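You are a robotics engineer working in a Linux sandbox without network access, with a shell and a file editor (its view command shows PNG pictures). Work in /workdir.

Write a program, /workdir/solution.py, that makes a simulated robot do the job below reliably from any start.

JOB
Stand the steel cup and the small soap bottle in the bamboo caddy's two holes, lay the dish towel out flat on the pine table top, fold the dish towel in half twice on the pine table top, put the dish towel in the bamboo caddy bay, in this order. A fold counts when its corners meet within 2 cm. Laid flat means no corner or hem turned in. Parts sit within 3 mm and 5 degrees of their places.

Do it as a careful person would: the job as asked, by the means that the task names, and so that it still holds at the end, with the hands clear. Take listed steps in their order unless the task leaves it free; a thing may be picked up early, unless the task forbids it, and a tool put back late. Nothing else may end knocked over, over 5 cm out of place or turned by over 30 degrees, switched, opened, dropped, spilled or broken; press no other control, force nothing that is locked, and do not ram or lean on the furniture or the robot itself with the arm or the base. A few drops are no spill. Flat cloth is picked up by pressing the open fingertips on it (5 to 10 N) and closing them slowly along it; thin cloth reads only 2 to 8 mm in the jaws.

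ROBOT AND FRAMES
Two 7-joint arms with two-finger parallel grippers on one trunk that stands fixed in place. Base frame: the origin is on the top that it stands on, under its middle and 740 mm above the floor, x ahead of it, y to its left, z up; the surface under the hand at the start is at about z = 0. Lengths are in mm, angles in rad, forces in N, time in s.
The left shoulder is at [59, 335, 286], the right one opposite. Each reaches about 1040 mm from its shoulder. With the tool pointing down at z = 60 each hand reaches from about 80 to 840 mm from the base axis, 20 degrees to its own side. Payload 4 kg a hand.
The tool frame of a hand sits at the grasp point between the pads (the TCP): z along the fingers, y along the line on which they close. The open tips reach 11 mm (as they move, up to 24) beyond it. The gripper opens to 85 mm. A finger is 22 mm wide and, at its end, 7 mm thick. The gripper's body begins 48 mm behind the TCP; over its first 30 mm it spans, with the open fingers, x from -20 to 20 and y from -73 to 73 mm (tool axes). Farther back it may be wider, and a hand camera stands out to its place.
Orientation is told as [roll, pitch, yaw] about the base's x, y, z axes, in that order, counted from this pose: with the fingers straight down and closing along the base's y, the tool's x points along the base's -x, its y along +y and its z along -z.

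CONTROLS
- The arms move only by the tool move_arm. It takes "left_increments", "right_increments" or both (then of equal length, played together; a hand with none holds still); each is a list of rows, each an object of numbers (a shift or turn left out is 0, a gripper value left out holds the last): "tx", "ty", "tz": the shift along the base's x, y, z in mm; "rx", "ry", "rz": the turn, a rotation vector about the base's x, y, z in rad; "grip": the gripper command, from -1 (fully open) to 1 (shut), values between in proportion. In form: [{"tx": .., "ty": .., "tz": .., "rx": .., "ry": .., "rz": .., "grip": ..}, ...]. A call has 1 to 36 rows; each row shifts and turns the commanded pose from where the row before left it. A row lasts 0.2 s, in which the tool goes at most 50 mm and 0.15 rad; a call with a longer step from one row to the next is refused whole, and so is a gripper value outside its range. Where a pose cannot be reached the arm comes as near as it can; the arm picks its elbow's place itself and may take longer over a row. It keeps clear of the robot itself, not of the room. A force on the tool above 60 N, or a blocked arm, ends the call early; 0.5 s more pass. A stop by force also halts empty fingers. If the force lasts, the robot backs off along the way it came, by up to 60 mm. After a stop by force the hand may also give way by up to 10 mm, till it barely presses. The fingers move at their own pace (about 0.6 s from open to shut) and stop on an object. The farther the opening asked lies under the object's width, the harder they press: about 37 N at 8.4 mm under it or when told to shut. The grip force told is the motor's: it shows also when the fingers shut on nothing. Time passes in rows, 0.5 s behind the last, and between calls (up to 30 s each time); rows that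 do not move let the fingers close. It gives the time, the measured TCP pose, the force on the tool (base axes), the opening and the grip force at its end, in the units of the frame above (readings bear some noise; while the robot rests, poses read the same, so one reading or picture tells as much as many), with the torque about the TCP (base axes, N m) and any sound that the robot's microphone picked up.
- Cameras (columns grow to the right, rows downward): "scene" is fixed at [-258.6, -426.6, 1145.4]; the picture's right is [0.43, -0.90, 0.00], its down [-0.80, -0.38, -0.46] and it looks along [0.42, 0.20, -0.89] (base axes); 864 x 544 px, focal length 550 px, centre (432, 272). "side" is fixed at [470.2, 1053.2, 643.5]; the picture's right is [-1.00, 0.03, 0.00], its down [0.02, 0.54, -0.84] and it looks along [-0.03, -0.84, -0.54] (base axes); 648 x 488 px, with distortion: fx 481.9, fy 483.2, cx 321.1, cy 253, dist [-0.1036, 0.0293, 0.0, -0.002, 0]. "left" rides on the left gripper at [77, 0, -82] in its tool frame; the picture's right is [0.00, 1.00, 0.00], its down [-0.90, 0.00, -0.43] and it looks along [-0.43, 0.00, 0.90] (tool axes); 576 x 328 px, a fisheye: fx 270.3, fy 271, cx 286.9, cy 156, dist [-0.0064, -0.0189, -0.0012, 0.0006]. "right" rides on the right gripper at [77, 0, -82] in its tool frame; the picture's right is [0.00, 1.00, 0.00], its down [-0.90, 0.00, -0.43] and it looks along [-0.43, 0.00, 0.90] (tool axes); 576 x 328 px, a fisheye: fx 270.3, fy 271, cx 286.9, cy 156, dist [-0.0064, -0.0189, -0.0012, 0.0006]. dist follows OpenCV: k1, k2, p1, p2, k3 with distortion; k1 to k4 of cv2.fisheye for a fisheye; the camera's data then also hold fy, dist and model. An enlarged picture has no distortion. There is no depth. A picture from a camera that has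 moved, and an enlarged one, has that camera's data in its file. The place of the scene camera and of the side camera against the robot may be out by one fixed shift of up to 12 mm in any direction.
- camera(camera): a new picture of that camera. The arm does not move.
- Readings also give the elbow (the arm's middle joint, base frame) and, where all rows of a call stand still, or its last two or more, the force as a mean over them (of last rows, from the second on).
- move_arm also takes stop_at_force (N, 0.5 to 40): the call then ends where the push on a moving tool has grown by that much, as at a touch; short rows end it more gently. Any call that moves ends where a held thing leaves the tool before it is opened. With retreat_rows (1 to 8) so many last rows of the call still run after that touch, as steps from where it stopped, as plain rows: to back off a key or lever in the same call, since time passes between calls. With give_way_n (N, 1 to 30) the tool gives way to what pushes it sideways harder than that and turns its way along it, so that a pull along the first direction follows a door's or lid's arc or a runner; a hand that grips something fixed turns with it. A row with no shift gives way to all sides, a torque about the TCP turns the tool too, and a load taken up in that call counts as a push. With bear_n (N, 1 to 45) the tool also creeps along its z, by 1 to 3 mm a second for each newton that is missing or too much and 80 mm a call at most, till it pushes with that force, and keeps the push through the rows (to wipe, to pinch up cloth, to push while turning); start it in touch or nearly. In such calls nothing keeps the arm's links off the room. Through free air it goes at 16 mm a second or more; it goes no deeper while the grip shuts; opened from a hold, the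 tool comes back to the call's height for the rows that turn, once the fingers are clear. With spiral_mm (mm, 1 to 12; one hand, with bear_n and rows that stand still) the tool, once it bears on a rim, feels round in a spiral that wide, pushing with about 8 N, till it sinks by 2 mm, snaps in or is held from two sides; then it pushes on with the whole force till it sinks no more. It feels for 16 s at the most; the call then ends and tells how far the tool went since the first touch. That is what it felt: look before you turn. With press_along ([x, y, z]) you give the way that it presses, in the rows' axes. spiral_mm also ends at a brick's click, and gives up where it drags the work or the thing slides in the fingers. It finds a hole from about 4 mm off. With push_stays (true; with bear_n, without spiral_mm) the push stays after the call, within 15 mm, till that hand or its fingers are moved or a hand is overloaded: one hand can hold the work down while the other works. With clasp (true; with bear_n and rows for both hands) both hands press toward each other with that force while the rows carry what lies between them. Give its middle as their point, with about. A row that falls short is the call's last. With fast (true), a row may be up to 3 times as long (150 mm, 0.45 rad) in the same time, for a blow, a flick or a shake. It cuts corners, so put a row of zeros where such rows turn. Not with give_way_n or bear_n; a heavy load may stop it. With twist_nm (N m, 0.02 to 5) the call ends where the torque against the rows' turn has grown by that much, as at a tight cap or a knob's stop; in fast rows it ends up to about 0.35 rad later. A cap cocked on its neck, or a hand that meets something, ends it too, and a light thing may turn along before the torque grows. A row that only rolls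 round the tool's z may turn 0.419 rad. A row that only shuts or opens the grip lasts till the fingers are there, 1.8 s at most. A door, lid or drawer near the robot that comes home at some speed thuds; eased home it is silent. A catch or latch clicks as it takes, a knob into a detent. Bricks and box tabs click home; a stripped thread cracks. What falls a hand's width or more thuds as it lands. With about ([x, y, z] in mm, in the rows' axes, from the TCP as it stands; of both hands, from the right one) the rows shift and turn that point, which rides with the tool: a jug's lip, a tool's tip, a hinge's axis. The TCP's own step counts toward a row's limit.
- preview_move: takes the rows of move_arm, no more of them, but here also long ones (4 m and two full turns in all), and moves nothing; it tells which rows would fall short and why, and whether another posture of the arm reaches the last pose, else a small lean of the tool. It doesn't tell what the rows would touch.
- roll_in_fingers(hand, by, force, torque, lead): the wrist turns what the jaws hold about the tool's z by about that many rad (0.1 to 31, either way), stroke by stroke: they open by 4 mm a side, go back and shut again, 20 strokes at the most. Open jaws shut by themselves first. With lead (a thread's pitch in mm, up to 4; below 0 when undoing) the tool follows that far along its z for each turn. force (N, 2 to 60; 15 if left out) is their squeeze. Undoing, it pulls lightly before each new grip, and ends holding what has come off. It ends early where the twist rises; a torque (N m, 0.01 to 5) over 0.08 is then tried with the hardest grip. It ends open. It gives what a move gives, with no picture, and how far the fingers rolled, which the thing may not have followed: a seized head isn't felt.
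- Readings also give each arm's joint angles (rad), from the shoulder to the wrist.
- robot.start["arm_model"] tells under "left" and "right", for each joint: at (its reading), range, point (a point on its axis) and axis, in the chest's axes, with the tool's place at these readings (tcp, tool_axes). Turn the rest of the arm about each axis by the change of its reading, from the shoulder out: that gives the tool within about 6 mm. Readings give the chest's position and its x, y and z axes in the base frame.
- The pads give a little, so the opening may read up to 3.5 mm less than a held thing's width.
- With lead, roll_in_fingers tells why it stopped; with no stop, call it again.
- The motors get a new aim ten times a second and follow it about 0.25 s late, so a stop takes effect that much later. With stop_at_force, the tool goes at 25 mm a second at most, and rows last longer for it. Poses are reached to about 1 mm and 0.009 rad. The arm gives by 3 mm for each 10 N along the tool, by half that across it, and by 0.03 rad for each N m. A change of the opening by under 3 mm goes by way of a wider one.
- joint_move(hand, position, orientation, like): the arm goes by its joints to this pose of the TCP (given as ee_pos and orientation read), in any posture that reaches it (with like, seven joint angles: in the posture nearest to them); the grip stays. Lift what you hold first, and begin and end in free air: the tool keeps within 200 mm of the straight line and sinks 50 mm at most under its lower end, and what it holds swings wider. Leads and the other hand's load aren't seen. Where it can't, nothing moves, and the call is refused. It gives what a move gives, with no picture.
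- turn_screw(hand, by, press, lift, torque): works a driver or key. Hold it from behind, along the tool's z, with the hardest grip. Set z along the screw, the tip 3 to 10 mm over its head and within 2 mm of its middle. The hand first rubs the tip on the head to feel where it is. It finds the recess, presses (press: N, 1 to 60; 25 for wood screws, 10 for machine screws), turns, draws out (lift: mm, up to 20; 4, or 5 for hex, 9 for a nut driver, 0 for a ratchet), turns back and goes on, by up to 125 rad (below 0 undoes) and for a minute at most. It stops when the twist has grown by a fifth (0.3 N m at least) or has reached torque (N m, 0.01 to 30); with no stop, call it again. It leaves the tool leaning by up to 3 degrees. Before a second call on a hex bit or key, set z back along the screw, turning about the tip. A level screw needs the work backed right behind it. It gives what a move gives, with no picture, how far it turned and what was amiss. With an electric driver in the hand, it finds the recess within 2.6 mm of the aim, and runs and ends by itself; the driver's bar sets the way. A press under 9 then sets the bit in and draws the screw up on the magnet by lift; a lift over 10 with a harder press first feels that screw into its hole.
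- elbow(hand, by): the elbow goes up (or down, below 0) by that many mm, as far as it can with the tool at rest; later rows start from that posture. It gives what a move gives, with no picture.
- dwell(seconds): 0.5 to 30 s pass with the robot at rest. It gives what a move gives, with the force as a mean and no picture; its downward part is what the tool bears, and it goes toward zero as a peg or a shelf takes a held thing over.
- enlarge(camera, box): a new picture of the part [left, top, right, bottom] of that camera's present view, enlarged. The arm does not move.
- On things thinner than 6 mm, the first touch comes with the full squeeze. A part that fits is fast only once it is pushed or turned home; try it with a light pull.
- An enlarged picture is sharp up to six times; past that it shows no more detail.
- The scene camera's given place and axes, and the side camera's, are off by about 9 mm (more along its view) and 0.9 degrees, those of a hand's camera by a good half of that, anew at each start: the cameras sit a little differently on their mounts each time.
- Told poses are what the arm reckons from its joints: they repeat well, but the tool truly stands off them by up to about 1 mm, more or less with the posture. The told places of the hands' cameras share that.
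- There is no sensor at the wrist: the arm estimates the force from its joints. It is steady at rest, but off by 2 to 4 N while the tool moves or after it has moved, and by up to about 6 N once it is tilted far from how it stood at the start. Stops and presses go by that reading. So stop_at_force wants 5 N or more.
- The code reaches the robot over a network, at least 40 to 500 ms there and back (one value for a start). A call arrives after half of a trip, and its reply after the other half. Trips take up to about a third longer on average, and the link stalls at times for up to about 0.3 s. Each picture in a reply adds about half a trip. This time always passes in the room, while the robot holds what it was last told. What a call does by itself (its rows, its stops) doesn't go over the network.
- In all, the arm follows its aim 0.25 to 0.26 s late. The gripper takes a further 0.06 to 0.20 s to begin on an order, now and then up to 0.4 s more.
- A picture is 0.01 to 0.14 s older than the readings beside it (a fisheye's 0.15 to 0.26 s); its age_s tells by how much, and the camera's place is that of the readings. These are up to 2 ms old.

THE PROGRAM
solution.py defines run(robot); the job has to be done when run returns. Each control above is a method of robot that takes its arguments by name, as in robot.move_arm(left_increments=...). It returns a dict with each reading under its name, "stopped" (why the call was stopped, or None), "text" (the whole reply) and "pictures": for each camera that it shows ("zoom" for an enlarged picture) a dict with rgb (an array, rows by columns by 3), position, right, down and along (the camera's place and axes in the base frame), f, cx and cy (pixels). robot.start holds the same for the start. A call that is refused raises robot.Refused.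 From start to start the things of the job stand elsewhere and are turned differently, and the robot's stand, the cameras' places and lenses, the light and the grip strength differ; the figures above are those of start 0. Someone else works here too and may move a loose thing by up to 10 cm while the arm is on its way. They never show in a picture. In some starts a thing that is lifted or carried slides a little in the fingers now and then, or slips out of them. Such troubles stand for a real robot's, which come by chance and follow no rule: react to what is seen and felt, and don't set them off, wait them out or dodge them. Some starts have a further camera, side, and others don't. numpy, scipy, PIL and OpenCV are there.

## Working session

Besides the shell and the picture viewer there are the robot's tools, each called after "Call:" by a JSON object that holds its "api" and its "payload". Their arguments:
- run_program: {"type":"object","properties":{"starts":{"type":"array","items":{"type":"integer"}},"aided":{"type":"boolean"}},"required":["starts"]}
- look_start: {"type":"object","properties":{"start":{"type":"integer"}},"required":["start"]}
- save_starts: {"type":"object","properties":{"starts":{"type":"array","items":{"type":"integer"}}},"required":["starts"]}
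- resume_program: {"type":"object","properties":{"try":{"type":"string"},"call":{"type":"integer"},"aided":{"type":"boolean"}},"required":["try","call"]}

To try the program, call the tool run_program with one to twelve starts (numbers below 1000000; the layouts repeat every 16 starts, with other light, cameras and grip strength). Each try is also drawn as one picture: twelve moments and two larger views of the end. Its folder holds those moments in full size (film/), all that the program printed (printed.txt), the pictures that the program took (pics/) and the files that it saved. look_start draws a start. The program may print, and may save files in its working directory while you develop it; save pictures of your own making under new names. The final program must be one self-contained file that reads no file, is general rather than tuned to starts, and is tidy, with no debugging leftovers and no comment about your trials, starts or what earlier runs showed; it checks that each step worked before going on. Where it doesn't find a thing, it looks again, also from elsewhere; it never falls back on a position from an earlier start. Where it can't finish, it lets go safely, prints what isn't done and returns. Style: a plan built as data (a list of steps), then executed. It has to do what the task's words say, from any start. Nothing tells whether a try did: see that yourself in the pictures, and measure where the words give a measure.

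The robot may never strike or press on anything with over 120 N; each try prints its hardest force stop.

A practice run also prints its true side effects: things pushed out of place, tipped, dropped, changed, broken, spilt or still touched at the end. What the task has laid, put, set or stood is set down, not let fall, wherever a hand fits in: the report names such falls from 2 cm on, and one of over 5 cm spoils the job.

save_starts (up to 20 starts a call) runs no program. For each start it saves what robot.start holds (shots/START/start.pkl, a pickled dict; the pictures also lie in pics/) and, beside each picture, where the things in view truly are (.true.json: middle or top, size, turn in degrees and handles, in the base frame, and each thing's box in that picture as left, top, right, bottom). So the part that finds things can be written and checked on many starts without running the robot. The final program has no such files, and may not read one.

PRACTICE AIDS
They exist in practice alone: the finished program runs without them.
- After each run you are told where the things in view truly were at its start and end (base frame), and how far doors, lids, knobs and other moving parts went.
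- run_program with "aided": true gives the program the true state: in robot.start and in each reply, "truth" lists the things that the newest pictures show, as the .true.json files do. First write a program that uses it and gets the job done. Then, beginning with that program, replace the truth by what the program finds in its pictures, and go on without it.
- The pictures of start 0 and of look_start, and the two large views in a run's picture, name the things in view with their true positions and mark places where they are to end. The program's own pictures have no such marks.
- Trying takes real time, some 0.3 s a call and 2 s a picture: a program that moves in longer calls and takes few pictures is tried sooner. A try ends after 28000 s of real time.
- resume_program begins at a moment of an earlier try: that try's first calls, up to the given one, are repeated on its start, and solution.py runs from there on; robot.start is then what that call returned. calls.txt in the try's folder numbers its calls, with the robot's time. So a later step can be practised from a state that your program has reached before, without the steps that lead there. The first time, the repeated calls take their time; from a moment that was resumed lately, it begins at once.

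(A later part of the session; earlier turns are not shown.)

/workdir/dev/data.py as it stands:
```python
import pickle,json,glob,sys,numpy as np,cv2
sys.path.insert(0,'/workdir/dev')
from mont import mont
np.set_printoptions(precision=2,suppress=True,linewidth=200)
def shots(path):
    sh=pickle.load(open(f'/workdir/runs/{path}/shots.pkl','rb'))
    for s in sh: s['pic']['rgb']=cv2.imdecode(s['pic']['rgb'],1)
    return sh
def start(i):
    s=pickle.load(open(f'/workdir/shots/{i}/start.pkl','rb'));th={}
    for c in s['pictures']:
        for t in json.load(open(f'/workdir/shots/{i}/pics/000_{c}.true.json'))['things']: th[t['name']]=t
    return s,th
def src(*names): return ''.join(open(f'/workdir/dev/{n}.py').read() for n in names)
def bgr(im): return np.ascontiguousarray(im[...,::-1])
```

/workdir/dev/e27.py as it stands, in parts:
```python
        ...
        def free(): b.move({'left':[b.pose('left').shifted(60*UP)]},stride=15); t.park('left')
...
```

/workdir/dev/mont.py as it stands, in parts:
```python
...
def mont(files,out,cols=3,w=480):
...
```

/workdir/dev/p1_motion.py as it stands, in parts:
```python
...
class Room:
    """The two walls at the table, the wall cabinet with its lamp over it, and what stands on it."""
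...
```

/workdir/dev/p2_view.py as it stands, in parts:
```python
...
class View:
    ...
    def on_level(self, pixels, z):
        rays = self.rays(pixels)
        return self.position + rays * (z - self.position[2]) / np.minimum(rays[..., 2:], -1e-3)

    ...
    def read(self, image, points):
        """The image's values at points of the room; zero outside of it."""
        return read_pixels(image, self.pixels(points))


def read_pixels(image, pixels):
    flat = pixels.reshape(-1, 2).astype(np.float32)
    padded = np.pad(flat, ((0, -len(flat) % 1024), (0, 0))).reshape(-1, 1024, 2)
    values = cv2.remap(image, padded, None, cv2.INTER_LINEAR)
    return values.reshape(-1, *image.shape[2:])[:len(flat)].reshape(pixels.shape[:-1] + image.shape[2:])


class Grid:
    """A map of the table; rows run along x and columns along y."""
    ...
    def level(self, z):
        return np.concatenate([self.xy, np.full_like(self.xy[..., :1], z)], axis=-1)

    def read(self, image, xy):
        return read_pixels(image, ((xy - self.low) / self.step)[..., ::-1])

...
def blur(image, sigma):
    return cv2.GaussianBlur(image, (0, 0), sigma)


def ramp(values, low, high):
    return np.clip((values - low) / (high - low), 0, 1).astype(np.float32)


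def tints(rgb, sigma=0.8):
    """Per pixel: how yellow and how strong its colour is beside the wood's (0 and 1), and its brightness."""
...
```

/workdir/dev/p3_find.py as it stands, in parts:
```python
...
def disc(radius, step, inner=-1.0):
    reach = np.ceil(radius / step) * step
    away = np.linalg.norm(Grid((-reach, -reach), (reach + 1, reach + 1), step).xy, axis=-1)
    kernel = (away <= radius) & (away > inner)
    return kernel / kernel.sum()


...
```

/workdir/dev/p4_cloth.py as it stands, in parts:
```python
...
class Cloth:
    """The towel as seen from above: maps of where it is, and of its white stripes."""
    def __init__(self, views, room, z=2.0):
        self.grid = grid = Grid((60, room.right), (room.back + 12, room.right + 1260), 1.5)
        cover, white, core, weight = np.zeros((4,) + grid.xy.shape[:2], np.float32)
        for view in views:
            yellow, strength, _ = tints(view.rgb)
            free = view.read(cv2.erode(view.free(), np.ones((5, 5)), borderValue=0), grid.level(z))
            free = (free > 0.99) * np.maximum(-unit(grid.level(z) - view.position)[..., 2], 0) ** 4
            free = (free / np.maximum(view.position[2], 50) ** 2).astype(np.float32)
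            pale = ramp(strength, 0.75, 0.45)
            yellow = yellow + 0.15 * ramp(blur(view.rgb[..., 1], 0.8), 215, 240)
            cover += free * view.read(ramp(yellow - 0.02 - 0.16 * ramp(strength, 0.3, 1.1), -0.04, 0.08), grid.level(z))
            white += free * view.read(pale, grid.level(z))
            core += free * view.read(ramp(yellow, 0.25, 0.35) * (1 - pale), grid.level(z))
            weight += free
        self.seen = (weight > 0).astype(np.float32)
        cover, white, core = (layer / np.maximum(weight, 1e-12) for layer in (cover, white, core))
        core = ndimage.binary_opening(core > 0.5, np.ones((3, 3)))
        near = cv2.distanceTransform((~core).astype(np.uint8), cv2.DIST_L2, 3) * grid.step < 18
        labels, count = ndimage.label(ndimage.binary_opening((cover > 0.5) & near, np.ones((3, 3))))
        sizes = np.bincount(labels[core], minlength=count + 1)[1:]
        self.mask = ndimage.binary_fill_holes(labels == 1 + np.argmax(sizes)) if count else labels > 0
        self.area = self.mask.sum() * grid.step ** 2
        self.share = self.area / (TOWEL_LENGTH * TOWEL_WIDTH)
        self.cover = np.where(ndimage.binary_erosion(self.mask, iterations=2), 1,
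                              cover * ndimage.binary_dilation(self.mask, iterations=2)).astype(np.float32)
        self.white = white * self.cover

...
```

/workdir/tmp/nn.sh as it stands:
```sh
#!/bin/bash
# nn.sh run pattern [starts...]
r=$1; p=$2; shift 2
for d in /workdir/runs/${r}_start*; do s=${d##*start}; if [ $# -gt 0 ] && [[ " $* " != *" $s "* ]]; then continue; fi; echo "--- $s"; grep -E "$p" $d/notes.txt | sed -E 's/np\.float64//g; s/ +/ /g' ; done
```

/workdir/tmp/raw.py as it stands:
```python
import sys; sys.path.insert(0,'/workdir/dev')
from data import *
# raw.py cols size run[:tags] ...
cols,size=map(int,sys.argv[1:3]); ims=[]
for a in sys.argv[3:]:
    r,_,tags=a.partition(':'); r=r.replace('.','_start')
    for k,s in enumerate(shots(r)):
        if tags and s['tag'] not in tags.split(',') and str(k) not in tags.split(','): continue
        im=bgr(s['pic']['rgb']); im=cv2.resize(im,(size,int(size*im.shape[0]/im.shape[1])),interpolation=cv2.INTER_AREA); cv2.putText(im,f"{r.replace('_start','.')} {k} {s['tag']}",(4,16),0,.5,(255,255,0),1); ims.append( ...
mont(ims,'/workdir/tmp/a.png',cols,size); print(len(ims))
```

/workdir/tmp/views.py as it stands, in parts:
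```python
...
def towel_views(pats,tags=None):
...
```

View /workdir/tmp/a.png

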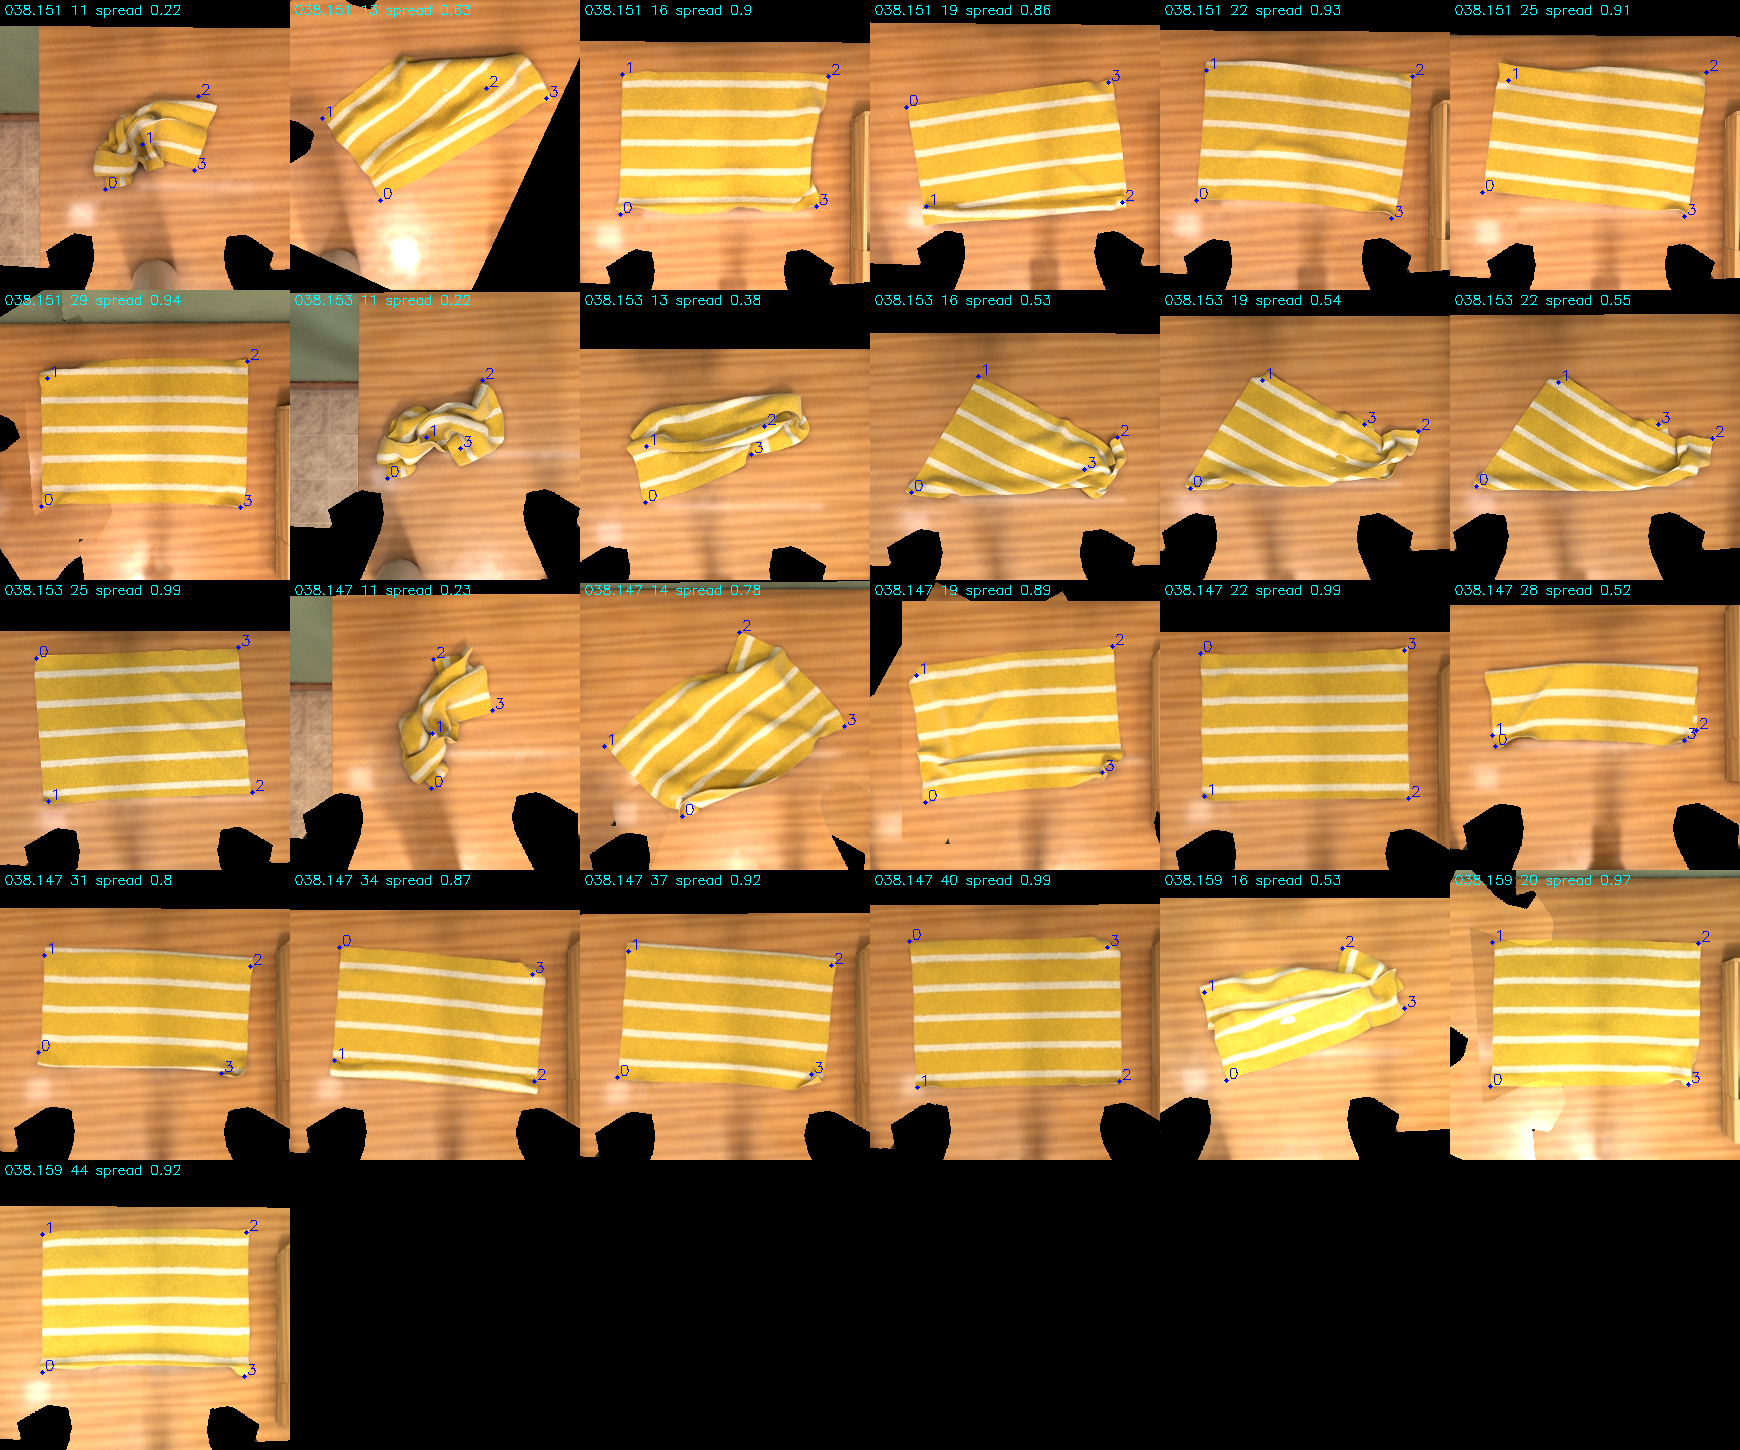

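```bash
cd /workdir; tmp/nn.sh 038 'take.*None' | cut -c1-100 | head -30; cat dev/p2_view.py | sed -n 1,216p; cd tmp; python3 raw.py 4 400 038.159:13,21,22,45,46 038.156:11,24,25 038.158:13
```

```text
--- 144
--- 145
--- 146
--- 147
--- 148
--- 151
--- 153
--- 155
--- 156
take right [520. 401.] 1.2 0.55 None
take left [621. 310.] 1.6 0 None
take left [621. 311.] 1.6 0 None
--- 157
--- 158
take left [453. 374.] -0.4 0 None
--- 159
take right [444. 349.] 1.8 0.5 None
take right [ 616. -165.] -1.6 0 None
take right [ 337. -137.] 1.3 0 None
take right [ 338. -137.] 1.3 0 None
take right [ 338. -137.] 1.3 0 None
take right [ 338. -136.] 1.3 0 None
take right [ 337. -137.] 1.3 0 None
take right [ 338. -138.] 1.3 0 None
take right [ 626. -150.] -1.6 0 None
take right [ 354. -146.] -1.7 0 None
take right [ 354. -146.] -1.7 0 None
take right [ 355. -147.] -1.6 0 None
take right [ 354. -148.] -1.6 0 None
take right [ 354. -147.] -1.6 0 None
# ---------------------------------------------------------------- cameras

CAMERA_PLACE = np.array([76.8, 0.0, -81.6])
CAMERA_TILT = 0.4455
CAMERA_AXES = np.array([[0, 1, 0], [-np.cos(CAMERA_TILT), 0, -np.sin(CAMERA_TILT)],
                        [-np.sin(CAMERA_TILT), 0, np.cos(CAMERA_TILT)]])


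class View:
    """A picture and its camera; `offset` is the camera's shift and turn on its mount."""

    def __init__(self, picture, offset=None, gap=None):
        self.rgb = np.asarray(picture["rgb"], np.float32)
        self.focal = np.array([picture["f"], picture.get("fy", picture["f"])])
        self.centre = np.array([picture["cx"], picture["cy"]]) - 0.5
        self.model, self.lens = picture.get("model"), picture.get("dist")
        axes = np.array([picture["right"], picture["down"], picture["along"]], float)
        self.told = np.array(picture["position"], float), Rotation.from_matrix(axes).as_matrix()
        self.gap = gap
        self.mount(np.zeros(6) if offset is None else offset)

    def mount(self, offset):
        position, axes = self.told
        self.position, self.axes = position + offset[:3] @ axes, turn(offset[3:]) @ axes

    def from_tool(self, points):
        position, axes = self.told
        return position + (points - CAMERA_PLACE) @ CAMERA_AXES.T @ axes

    def pixels(self, points):
        local = (points - self.position) @ self.axes.T
        flat = local[..., :2] / np.maximum(local[..., 2:], 1e-3)
        radius = np.maximum(np.linalg.norm(flat, axis=-1, keepdims=True), 1e-9)
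        if self.model == "fisheye":
            angle = np.minimum(np.arctan(radius), 1.3)
            flat = flat / radius * angle * np.polyval([*self.lens[::-1], 1], angle ** 2)
            flat = np.where(angle < 1.02, flat, 9.0)
        elif self.model == "radial":
            flat = flat * np.polyval([self.lens[1], self.lens[0], 1], np.minimum(radius, 1.2) ** 2)
        return self.centre + self.focal * flat

    def rays(self, pixels):
        flat = (np.asarray(pixels, float) - self.centre) / self.focal
        if self.model == "fisheye":
            radius = np.maximum(np.linalg.norm(flat, axis=-1, keepdims=True), 1e-9)
            angle = radius
            for _ in range(5):
                angle = radius / np.polyval([*self.lens[::-1], 1], angle ** 2)
            flat = flat / radius * np.tan(np.minimum(angle, 1.4))
        return unit(np.concatenate([flat, np.ones_like(flat[..., :1])], axis=-1) @ self.axes)

    def on_level(self, pixels, z):
        rays = self.rays(pixels)
        return self.position + rays * (z - self.position[2]) / np.minimum(rays[..., 2:], -1e-3)

    def at_height(self, xy, seen_at, z):
        """Where a point that was taken to be at the height `seen_at` lies if it is at z."""
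        share = (self.position[2] - z) / (self.position[2] - seen_at)
        return self.position[:2] + (xy - self.position[:2]) * share

    def free(self):
        """The pixels that the camera's own hand does not hide."""
        mask = np.ones(self.rgb.shape[:2], np.uint8)
        if self.gap is not None:
            half = self.gap / 2
            tip = tip_reach(self.gap)
            for side in (-1, 1):
                finger = [[x * width, side * (half + y), tip + z] for x in (-1, 1) for width, y, z in
                          ((7, -1, 1), (9.5, 8, 0.5), (12, -1, -6), (12, 9, -5), (12, 16, -18), (12, -1, -42))]
                linkage = [[x, side * y, z] for x in (-22, 18) for y, z in
                           ((half + 1, tip - 36), (half + 30, tip - 34), (75, -60), (6, -75), (75, -80))]
                body = [[x, side * y, z] for x in (-38, 20) for y in (0, 32) for z in (-46, -90)]
                for part in (finger, linkage, body):
                    corners = np.clip(self.pixels(self.from_tool(np.array(part, float))), -3000, 3000)
                    cv2.fillConvexPoly(mask, cv2.convexHull(corners.astype(np.int32)), 0)
        return mask.astype(np.float32)

    def read(self, image, points):
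        """The image's values at points of the room; zero outside of it."""
        return read_pixels(image, self.pixels(points))


def read_pixels(image, pixels):
    flat = pixels.reshape(-1, 2).astype(np.float32)
    padded = np.pad(flat, ((0, -len(flat) % 1024), (0, 0))).reshape(-1, 1024, 2)
    values = cv2.remap(image, padded, None, cv2.INTER_LINEAR)
    return values.reshape(-1, *image.shape[2:])[:len(flat)].reshape(pixels.shape[:-1] + image.shape[2:])


class Grid:
    """A map of the table; rows run along x and columns along y."""

    def __init__(self, low, high, step):
        self.low, self.step = np.array(low, float), step
        self.xy = np.stack(np.meshgrid(*[np.arange(a, b, step) for a, b in zip(low, high)], indexing="ij"), axis=-1)

    def level(self, z):
        return np.concatenate([self.xy, np.full_like(self.xy[..., :1], z)], axis=-1)

    def read(self, image, xy):
        return read_pixels(image, ((xy - self.low) / self.step)[..., ::-1])

    def place(self, index):
        return self.low + np.array(index, float) * self.step

    def peak(self, score):
        index = np.unravel_index(np.argmax(score), score.shape)
        return self.place(index), float(score[index])


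def blur(image, sigma):
    return cv2.GaussianBlur(image, (0, 0), sigma)


def ramp(values, low, high):
    return np.clip((values - low) / (high - low), 0, 1).astype(np.float32)


def tints(rgb, sigma=0.8):
    """Per pixel: how yellow and how strong its colour is beside the wood's (0 and 1), and its brightness."""
    logs = np.log(blur(rgb, sigma) + 5)
    green_red, green_blue = logs[..., 1] - logs[..., 0], logs[..., 1] - logs[..., 2]
    wood = (green_red < -0.25) & (green_blue > 0.3) & (green_blue < 0.9) & (logs[..., 0] > 4.3)
    if wood.mean() < 0.02:
        usual = -0.38, 0.55, 4.7
    else:
        usual = np.median(green_red[wood]), np.median(green_blue[wood]), np.median(logs[..., 1][wood])
    return (green_red - usual[0] + 0.62 * (green_blue - usual[1]),
            (green_blue - green_red) / (usual[1] - usual[0]), np.exp(logs[..., 1] - usual[2]))


def line_points(a, b, count):
    """Points of an edge, and its direction at each."""
    a, b = np.array(a, float), np.array(b, float)
    return np.linspace(a, b, count), np.tile(unit(b - a), (count, 1))


def ring_points(middle, radius, z, count=40):
    around = toward(np.linspace(0, 2 * np.pi, count, endpoint=False)).T
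    return np.c_[middle + radius * around, np.full(count, z)], np.c_[-around[:, 1], around[:, 0], np.zeros(count)]


def join(edges):
    return tuple(np.concatenate(part) for part in zip(*edges))


def edge_normals(view, points, tangents):
    pixels = view.pixels(points)
    along = unit(view.pixels(points + 0.5 * tangents) - pixels)
    return pixels, np.stack([-along[..., 1], along[..., 0]], axis=-1)


def fit_edges(view, image, model, start, spreads, reaches, least_step, free=None):
    """Fits a model's edges to steps in an image that fall toward the right of each edge as pictured.

    Gives the model's figures and the share of its edge points that met such a step.
    """
    figures, share = np.array(start, float), 0.0
    for reach in reaches:
        pixels, normals = edge_normals(view, *model(figures))
        offsets = np.arange(-reach - 1, reach + 1.01, 0.25)
        places = pixels[:, None] + normals[:, None] * offsets[:, None]
        profile = read_pixels(image, places)
        steps = profile[:, :-8] - profile[:, 8:]
        best = np.argmax(steps * (1 - 0.3 * np.abs(offsets[4:-4]) / reach), axis=1)
        window = np.abs(np.arange(steps.shape[1]) - best[:, None]) <= 4
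        top = steps[np.arange(len(best)), best]
        weights = np.maximum(steps - 0.6 * top[:, None], 0) * window + 1e-9
        found = pixels + normals * ((weights @ offsets[4:-4]) / weights.sum(axis=1))[:, None]
        visible = read_pixels(np.ones_like(image) if free is None else free, places).min(axis=1) > 0.99
        good = visible & (top > least_step)
        if good.sum() < 8:
            return figures, 0.0

        def misses(trial):
            off = ((view.pixels(model(trial)[0]) - found) * normals).sum(axis=1)
            return np.r_[off[good], (trial - start) / spreads]

        figures = least_squares(misses, figures, loss="cauchy", f_scale=max(0.5, reach / 5), x_scale=spreads).x
        share = (np.abs(misses(figures)[:good.sum()]) < 1).sum() / max(visible.sum(), len(visible) / 2)
    return figures, share


def pad_outline(gap):
    """The edges of both open finger pads that stand out against the table, in the tool's frame."""
    edges = []
    for side in (-1, 1):
        inner, outer = side * (gap / 2 + 0.3), side * (gap / 2 + 7.5)
        for a, b, count in (([11, outer, -4], [11, outer, 5], 8),
                            ([9.2, outer - side, 10], [9.2, inner + 2 * side, 10], 10),
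                            ([5, inner, 11], [-5, inner, 11], 12),
                            ([-11, inner, 3], [-11, inner, -23], 24)):
            edges.append(line_points(*((a, b) if side < 0 else (b, a)), count))
    return join(edges)


def mount_offset(view):
    """How a hand's camera sits on its mount, from where the open fingers show; None if they do not."""
    image = np.log(np.maximum(blur(2 * view.rgb[..., 0] - view.rgb[..., 2], 0.7), 0) + 60)
    points, tangents = pad_outline(view.gap)
    points, tangents = view.from_tool(points), view.from_tool(points + tangents) - view.from_tool(points)
    view.mount(np.zeros(6))
    shifts = np.array(list(product(np.arange(-15, 15.1, 1.0), repeat=3)))
    scores = []
    for part in np.array_split(shifts, 16):
        pixels, normals = edge_normals(view, points - (part @ view.axes)[:, None], tangents)
        contrast = read_pixels(image, pixels - 2 * normals) - read_pixels(image, pixels + 2 * normals)
        scores.append(np.minimum(contrast, 0.6).mean(axis=1))

    def model(figures):
        view.mount(np.r_[figures[:3], 0, 0, figures[3]])
        return points, tangents

    start = np.r_[shifts[np.argmax(np.concatenate(scores))], 0]
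    figures, share = fit_edges(view, image, model, start, np.array([8, 8, 8, 0.01]), (4, 2, 1.5), 0.12)
    return np.r_[figures[:3], 0, 0, figures[3]] if share > 0.7 else None
9
```

View /workdir/tmp/a.png

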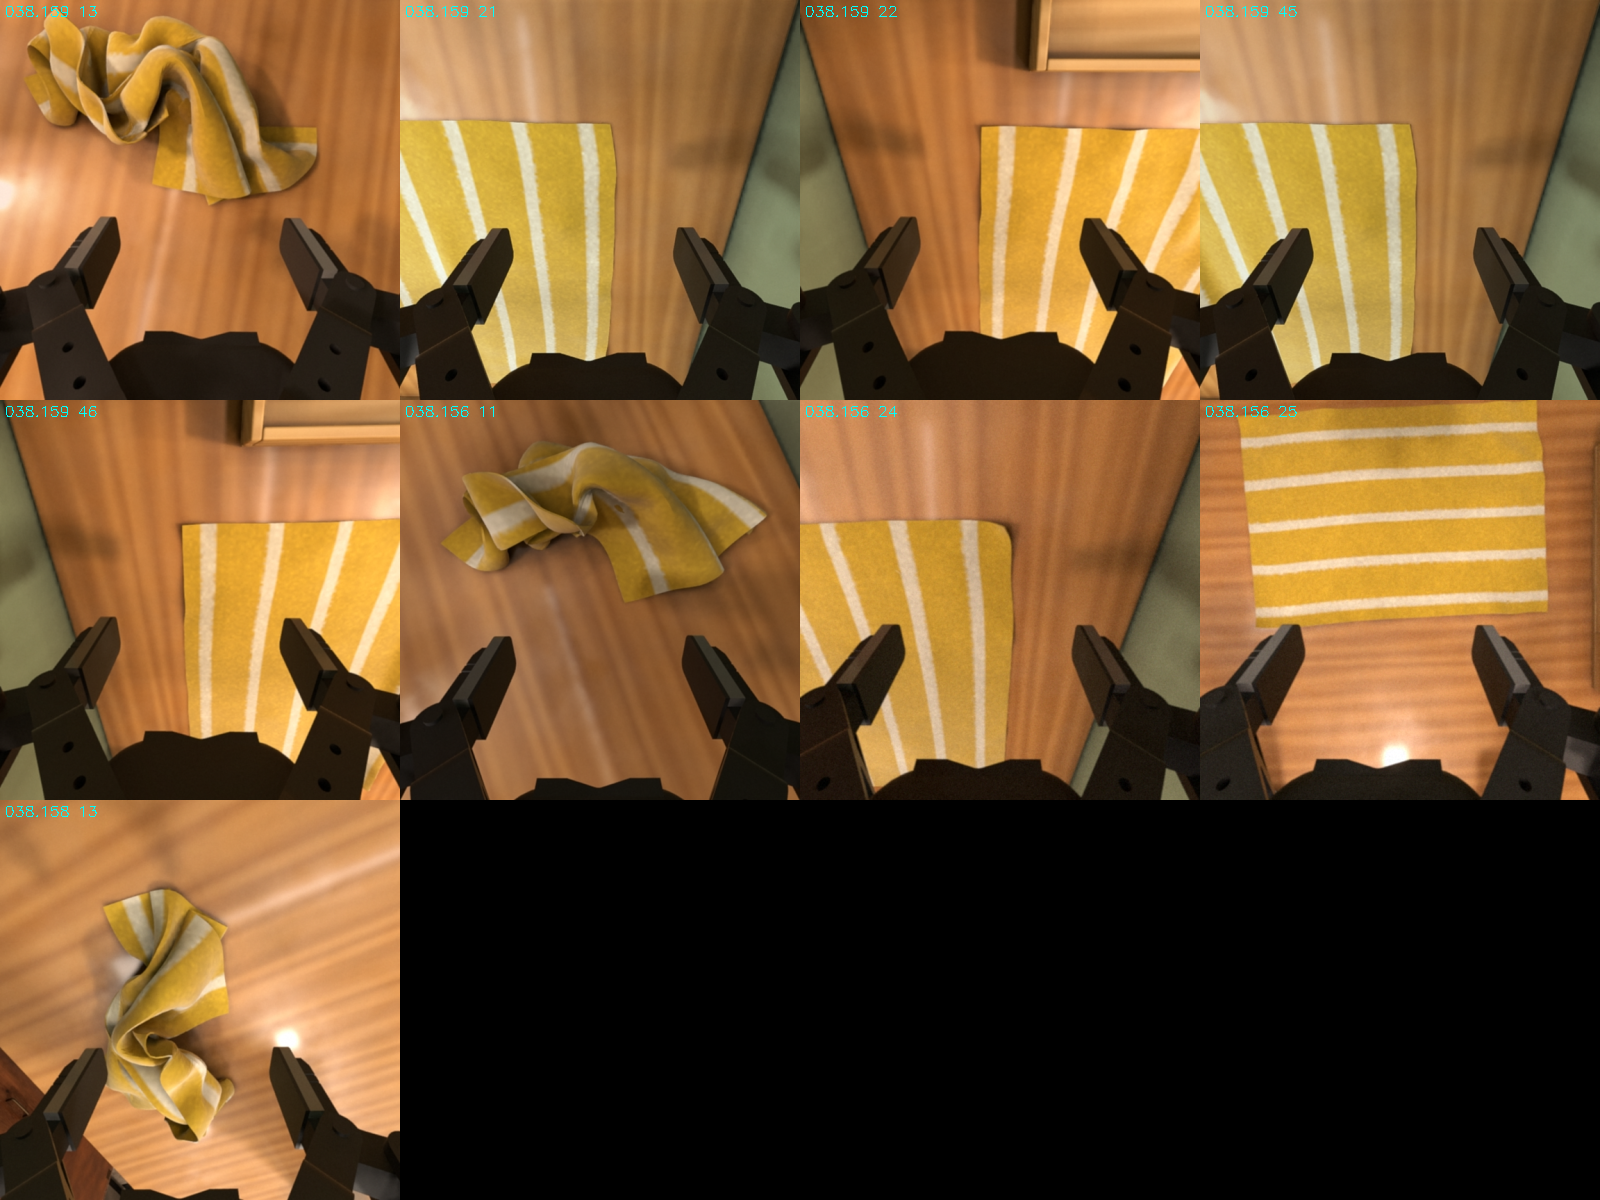

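```bash
cd /workdir/tmp; cat views.py; cat > c1.py <<'E'
exec(open('/workdir/tmp/views.py').read())
ims=[]
for r,ks in (('038_start159',(13,20,22,46)),('038_start156',(11,23,24)),('038_start158',(13,))):
    vs={int(n.split()[1]):(v,w) for n,v,w in towel_views([r])}
    for k in ks:
        v,w=vs[k]; y,s,_=tints(v.rgb); logs=np.log(blur(v.rgb,.8)+5); gr,gb=logs[...,1]-logs[...,0],logs[...,1]-logs[...,2]
        wood=(gr<-.25)&(gb>.3)&(gb<.9)&(logs[...,0]>4.3)
        c=Cloth([v],Room(740,-700)); print(r,k,wood.mean().round(2),np.median(gr[wood]).round(2),np.median(gb[wood]).round(2),int(c.area))
        ims+= [bgr(v.rgb),cv2.cvtColor(np.clip(y*400+100,0,255).astype(np.uint8),cv2.COLOR_GRAY2BGR),cv2.cvtColor((read_pixels(c.cover,((v.on_level(np.stack(np.meshgrid(np.arange(576),np.arange(576)),-1),2)[...,:2]-c.grid.low)/c.grid.step)[...,::-1])*255).astype(np.uint8),cv2.COLOR_GRAY2BGR)]
mont(ims,'/workdir/tmp/a.png',6,270)
E
python3 c1.py
```

```text
import sys,time,os; sys.path.insert(0,'/workdir/dev')
from data import *
exec(src('p0_head','p1_motion','p2_view','p3_find'))
def towel_views(pats,tags=None):
    out=[]
    cache=pickle.load(open('/workdir/tmp/mo.pkl','rb')) if os.path.exists('/workdir/tmp/mo.pkl') else {}
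    for pat in pats:
      for r in sorted(glob.glob('/workdir/runs/'+pat)):
        r=r.split('/')[-1]
        if not os.path.exists(f'/workdir/runs/{r}/shots.pkl'): continue
        for k,s in enumerate(shots(r)):
            if s['cam'] in('scene','side') or s['kind']!='enlarge' or (tags and s['tag'] not in tags): continue
            w=[t for t in s['truth'] or [] if t['name']=='dish towel']
            if not w: continue
            gap=s['state'][s['cam']+'_finger_gap']; key=(r.split('start')[1],s['cam'])
            if cache.get(key) is None and gap>80: cache[key]=mount_offset(View(s['pic'],gap=gap))
            out.append((f'{r} {k}',View(s['pic'],cache.get(key),gap),w[0]))
    pickle.dump(cache,open('/workdir/tmp/mo.pkl','wb'))
    return out
exec(src('p4_cloth'))
def room_of(name):
    _,th=start(int(name.split('start')[1].split()[0])%16); T=th['pine table top']['top']; return Room(T[0]+390,T[1]-610)
def draw(name,v,w,cl,cs,half=200,size=440):
    c=cl.middle(); G=Grid(c-half,c+half,2*half/size); im=np.clip(bgr(v.read(v.rgb,G.level(2))[::-1,::-1])*1.25,0,255).astype(np.uint8)
    P=lambda p:tuple((size-1-(np.asarray(p)[:2]-G.low)/G.step)[::-1].round().astype(int).tolist())
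    cv2.polylines(im,[np.array([P(p) for p in cl.outline()])],True,(255,255,255),1)
    for k,p in enumerate(w['own_corners']): cv2.circle(im,P(p),3,(0,255,0),-1); cv2.putText(im,str(k),P(np.array(p[:2])+[4,-4]),0,.5,(0,255,0),1)
    for k in cs:
        cv2.line(im,P(k.p),P(k.p+40*k.long),(0,0,255),1); cv2.line(im,P(k.p),P(k.p+k.inset*k.short),(255,0,0),2); cv2.putText(im,f'{k.score:.2f}',P(k.p-20*(k.long+k.short)+[0,12]),0,.5,(255,255,0),2)
    cv2.putText(im,name,(4,16),0,.5,(255,255,0),1); return im
038_start159 13 0.61 -0.44 0.63 8714
038_start159 20 0.37 -0.32 0.54 116595
038_start159 22 0.49 -0.44 0.65 15702
038_start159 46 0.48 -0.44 0.65 25400
038_start156 11 0.68 -0.41 0.54 26406
038_start156 23 0.57 -0.43 0.55 120840
038_start156 24 0.54 -0.43 0.59 22572
038_start158 13 0.7 -0.35 0.47 25218[ WARN:0@4.470] global loadsave.cpp:1063 imwrite_ Unsupported depth image for selected encoder is fallbacked to CV_8U.
```

View /workdir/tmp/a.png

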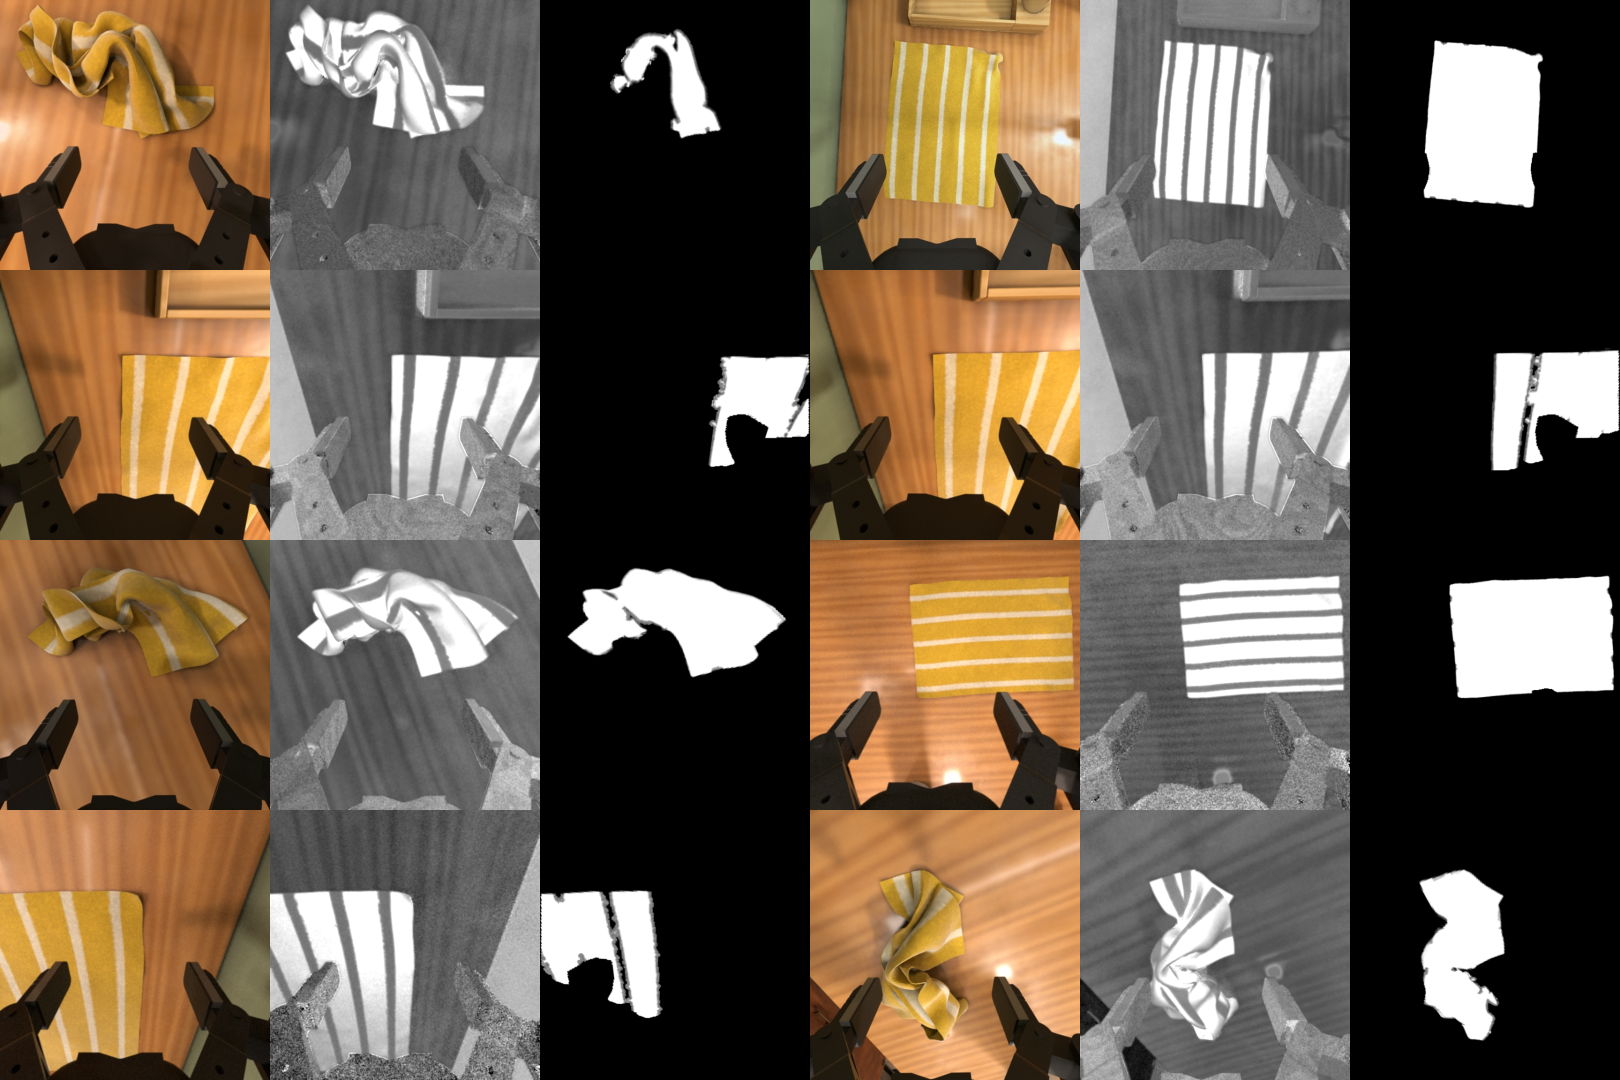

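```bash
cd /workdir/tmp; cat > c2.py <<'E'
exec(open('/workdir/tmp/views.py').read())
import collections
R=collections.defaultdict(list)
for n,v,w in towel_views(['038_*']):
    if w['lies_open']<.45 or v.gap<80: continue
    y,s,b=tints(v.rgb); fr=cv2.erode(v.free(),np.ones((5,5)))>.5; c=np.array(w['centre'][:2]); G=Grid(c-260,c+260,1.5); L=G.level(2)
    Y,S,B,F=[v.read(a.astype(np.float32),L) for a in (y,s,b,fr)]; core=(Y>.3)&(S>1)&(F>.99); core=ndimage.binary_opening(core,np.ones((3,3)))
    if core.sum()<2000: continue
    cl=cv2.morphologyEx(core.astype(np.uint8),cv2.MORPH_CLOSE,np.ones((15,15),np.uint8))>0; st=ndimage.binary_erosion(cl&~core&(F>.99),iterations=2)
    ring=ndimage.binary_dilation(cl,iterations=14)&~ndimage.binary_dilation(cl,iterations=4)&(F>.99)
    if st.sum()<100: continue
    R[n.split()[0][-3:]+('c' if v.position[2]<260 else 'f')].append([np.median(Y[core]),np.median(S[core]),np.median(B[core]),np.percentile(Y[st],10),np.median(Y[st]),np.median(S[st]),np.percentile(S[st],90),np.median(B[st]),np.percentile(Y[ring],90),np.percentile(S[ring],10),np.median(B[ring])])
print('      Yc Sc Bc | Yw10 Yw Sw Sw90 Bw | Yr90 Sr10 Br')
for k,v in sorted(R.items()):
    v=np.array(v); print(k,len(v),np.median(v,0).round(2),'minYw',v[:,4].min().round(2),'maxSw',v[:,5].max().round(2),'minYc',v[:,0].min().round(2))
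E
python3 c2.py
```

```text
      Yc Sc Bc | Yw10 Yw Sw Sw90 Bw | Yr90 Sr10 Br
144c 11 [0.38 1.31 1.47 0.06 0.06 0.13 0.22 1.84 0.27 0.27 1.3 ] minYw 0.06 maxSw 0.17 minYc 0.38
144f 9 [0.44 1.49 1.3  0.06 0.06 0.12 0.28 1.65 0.02 0.71 1.06] minYw 0.06 maxSw 0.19 minYc 0.44
145c 5 [0.4  1.31 1.38 0.06 0.07 0.22 0.3  1.71 0.27 0.29 1.31] minYw 0.06 maxSw 0.25 minYc 0.39
145f 3 [0.47 1.51 1.23 0.07 0.08 0.24 0.33 1.56 0.03 0.64 0.98] minYw 0.08 maxSw 0.25 minYc 0.47
146c 11 [0.44 1.4  1.22 0.05 0.07 0.31 0.85 1.51 0.18 0.35 1.1 ] minYw 0.05 maxSw 0.48 minYc 0.37
146f 7 [0.46 1.45 1.22 0.05 0.06 0.33 0.46 1.54 0.02 0.71 1.  ] minYw 0.06 maxSw 0.37 minYc 0.42
147c 16 [0.4  1.27 1.5  0.05 0.06 0.3  0.38 1.88 0.28 0.33 1.37] minYw 0.05 maxSw 0.38 minYc 0.38
147f 11 [0.48 1.49 1.25 0.06 0.07 0.32 0.43 1.58 0.03 0.7  0.98] minYw 0.07 maxSw 0.34 minYc 0.45
148c 7 [0.39 1.32 1.5  0.06 0.07 0.15 0.25 1.9  0.27 0.16 1.21] minYw 0.06 maxSw 0.19 minYc 0.38
148f 6 [0.45 1.52 1.33 0.06 0.07 0.17 0.31 1.7  0.04 0.56 1.02] minYw 0.06 maxSw 0.21 minYc 0.44
151c 12 [0.44 1.43 1.4  0.06 0.07 0.29 0.33 1.79 0.1  0.31 1.14] minYw 0.06 maxSw 0.34 minYc 0.4
151f 7 [0.48 1.5  1.24 0.07 0.08 0.33 0.43 1.59 0.03 0.66 1.04] minYw 0.07 maxSw 0.35 minYc 0.47
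153c 9 [0.41 1.42 1.25 0.07 0.08 0.24 0.35 1.54 0.13 0.56 1.1 ] minYw 0.06 maxSw 0.3 minYc 0.38
153f 5 [0.47 1.48 1.22 0.06 0.07 0.26 0.4  1.54 0.03 0.65 1.01] minYw 0.07 maxSw 0.27 minYc 0.46
155c 7 [0.44 1.4  1.36 0.06 0.07 0.2  0.33 1.75 0.08 0.29 1.2 ] minYw 0.06 maxSw 0.26 minYc 0.39
155f 6 [0.46 1.53 1.24 0.06 0.07 0.18 0.28 1.58 0.04 0.5  1.  ] minYw 0.06 maxSw 0.22 minYc 0.45
156c 9 [0.41 1.29 1.33 0.05 0.06 0.32 0.41 1.68 0.27 0.57 1.16] minYw 0.04 maxSw 0.44 minYc 0.39
156f 11 [0.47 1.45 1.29 0.06 0.08 0.35 0.47 1.63 0.03 0.8  0.97] minYw 0.06 maxSw 0.44 minYc 0.43
157c 14 [0.42 1.35 1.24 0.05 0.07 0.28 0.37 1.62 0.15 0.35 1.12] minYw 0.06 maxSw 0.33 minYc 0.39
157f 8 [0.48 1.48 1.2  0.07 0.08 0.3  0.41 1.54 0.03 0.68 0.99] minYw 0.07 maxSw 0.32 minYc 0.47
158c 11 [0.4  1.36 1.43 0.06 0.06 0.28 0.36 1.86 0.26 0.39 1.19] minYw 0.05 maxSw 0.48 minYc 0.38
158f 8 [0.46 1.47 1.27 0.06 0.08 0.31 0.44 1.59 0.03 0.79 1.02] minYw 0.07 maxSw 0.45 minYc 0.44
159c 34 [0.4  1.42 1.17 0.06 0.07 0.31 0.4  1.45 0.27 0.54 0.96] minYw 0.04 maxSw 0.47 minYc 0.38
159f 18 [0.45 1.48 1.26 0.05 0.06 0.23 0.36 1.56 0.03 0.75 1.  ] minYw 0.05 maxSw 0.25 minYc 0.43
```

```bash
cd /workdir; tmp/nn.sh 038 '.' 151 | cut -c1-130 | tail -32
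```

```text
taut 315
== spread #16 @111 250 289 222 3|571 217 1|566 -196 3|307 -170 13 o 0.9 top 20 P 282 260 ALL 501 A0.91 box[423. 285.] flaw3.1
take left [575. 180.] -1.6 0.5 [0. 0.]
take right [ 571. -166.] 1.2 0.25 [-1. 1.]
gap [2.1, 2.3]
lay ['left', 'right'] 42
taut 344
== spread #19 @150 359 465 272 1|268 232 3|275 -160 27|515 -132 11 o 0.86 top 27 P 201 242 ALL 473 A0.85 box[415. 263.] flaw5.3
take left [473. 230.] -1.8 0.55 [-2. 0.]
take right [513. -99.] -1.4 0 [-5. 4.]
gap [2.1, 2.3]
lay ['left', 'right'] 42
taut 344
== spread #22 @185 445 295 228 1|555 206 1|544 -206 10|260 -163 14 o 0.93 top 20 P 261 287 ALL 500 A0.94 box[418. 285.] flaw2.8
take left [571. 171.] -1.6 0.25 [-2. 0.]
take right [ 549. -167.] 1.2 0.3 [0. 0.]
gap [2.7, 2.1]
lay ['left', 'right'] 42
TROUBLE the arms have no room to lift the towel
== spread #25 @213 529 333 243 2|555 192 1|571 -205 1|285 -161 14 o 0.91 top 22 P 228 290 ALL 507 A0.92 box[420. 278.] flaw3.7
take left [333. 202.] -1.7 0 [-1. 0.]
take right [ 298. -130.] -1.7 0 [-2. 1.]
gap [2.3, 2.1]
lay [] 42
taut 336
== spread #29 @244 597 279 227 7|535 216 1|570 -184 10|277 -170 13 o 0.94 top 19 P 256 293 ALL 504 A0.98 box[417. 296.] flaw2.8
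take left [553. 187.] -1.3 0.3 [ 0. -1.]
take right [ 571. -148.] -1.6 0 [0. 3.]
gap [2.3, 2.3]
lay ['left', 'right'] 42
TROUBLE the arms have no room to lift the towel
END 
```

```bash
cd /workdir; python3 - <<'E'
import re
s=open('dev/p4_cloth.py').read()
s=s.replace("0.16 * ramp(strength, 0.3, 1.1)","0.16 * ramp(strength, 0.45, 1.1)")
s=s.replace('''        near = cv2.distanceTransform''','''        between = cv2.morphologyEx(core.astype(np.uint8), cv2.MORPH_CLOSE, (disc(12, grid.step) > 0).astype(np.uint8))
        cover = np.maximum(cover, between * (white > 0.3))
        near = cv2.distanceTransform''')
open('dev/p4_cloth.py','w').write(s)
E
grep -n "def disc" -A6 dev/p3_find.py; cd tmp; python3 c1.py 2>/dev/null; cat sv.py; cat fv.py | head -40
```

```text
106:def disc(radius, step, inner=-1.0):
107-    reach = np.ceil(radius / step) * step
108-    away = np.linalg.norm(Grid((-reach, -reach), (reach + 1, reach + 1), step).xy, axis=-1)
109-    kernel = (away <= radius) & (away > inner)
110-    return kernel / kernel.sum()
111-
112-
038_start159 13 0.61 -0.44 0.63 26932
038_start159 20 0.37 -0.32 0.54 116687
038_start159 22 0.49 -0.44 0.65 34031
038_start159 46 0.48 -0.44 0.65 33608
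038_start156 11 0.68 -0.41 0.54 26712
038_start156 23 0.57 -0.43 0.55 120971
038_start156 24 0.54 -0.43 0.59 34177
038_start158 13 0.7 -0.35 0.47 26644
import sys; sys.path.insert(0,'/workdir/dev')
from data import *
exec(src('p0_head','p1_motion','p2_view','p3_find','p4_cloth','p5_eyes','p6_vessel','p7_towel'))
def load(f='/workdir/tmp/sv.pkl'):
    for n,tag,w,room,vs in pickle.load(open(f,'rb')):
        views=[]
        for rgb,d in vs:
            v=View.__new__(View); v.__dict__.update(d); v.rgb=rgb.astype(np.float32); views.append(v)
        yield n.replace('_start','.'),tag,w,room,views
exec(open('/workdir/tmp/views.py').read())
import os
out=[]
for r in sorted(glob.glob('/workdir/runs/02[5-9]_start*')):
    r=os.path.basename(r)
    if not os.path.exists(f'/workdir/runs/{r}/shots.pkl'): continue
    sh=shots(r); vs={int(n.split()[1]):(n,v,w) for n,v,w in towel_views([r])}
    for k,(n,v,w) in vs.items():
        if not sh[k]['tag'].startswith(('spread','ironed','fold','stow')): continue
        c=np.array(w['own_corners']); views=[v]
        for j in range(k-1,k-4,-1):
            if j not in vs or np.abs(np.array(vs[j][2]['own_corners'])-c).max()>1.5 or vs[j][1].position[2]<250: break
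            views.append(vs[j][1])
        out.append((n,sh[k]['tag'],w,room_of(n),[(u.rgb.astype(np.uint8),{a:b for a,b in u.__dict__.items() if a!='rgb'}) for u in views]))
pickle.dump(out,open('/workdir/tmp/sv.pkl','wb')); print(len(out))
```

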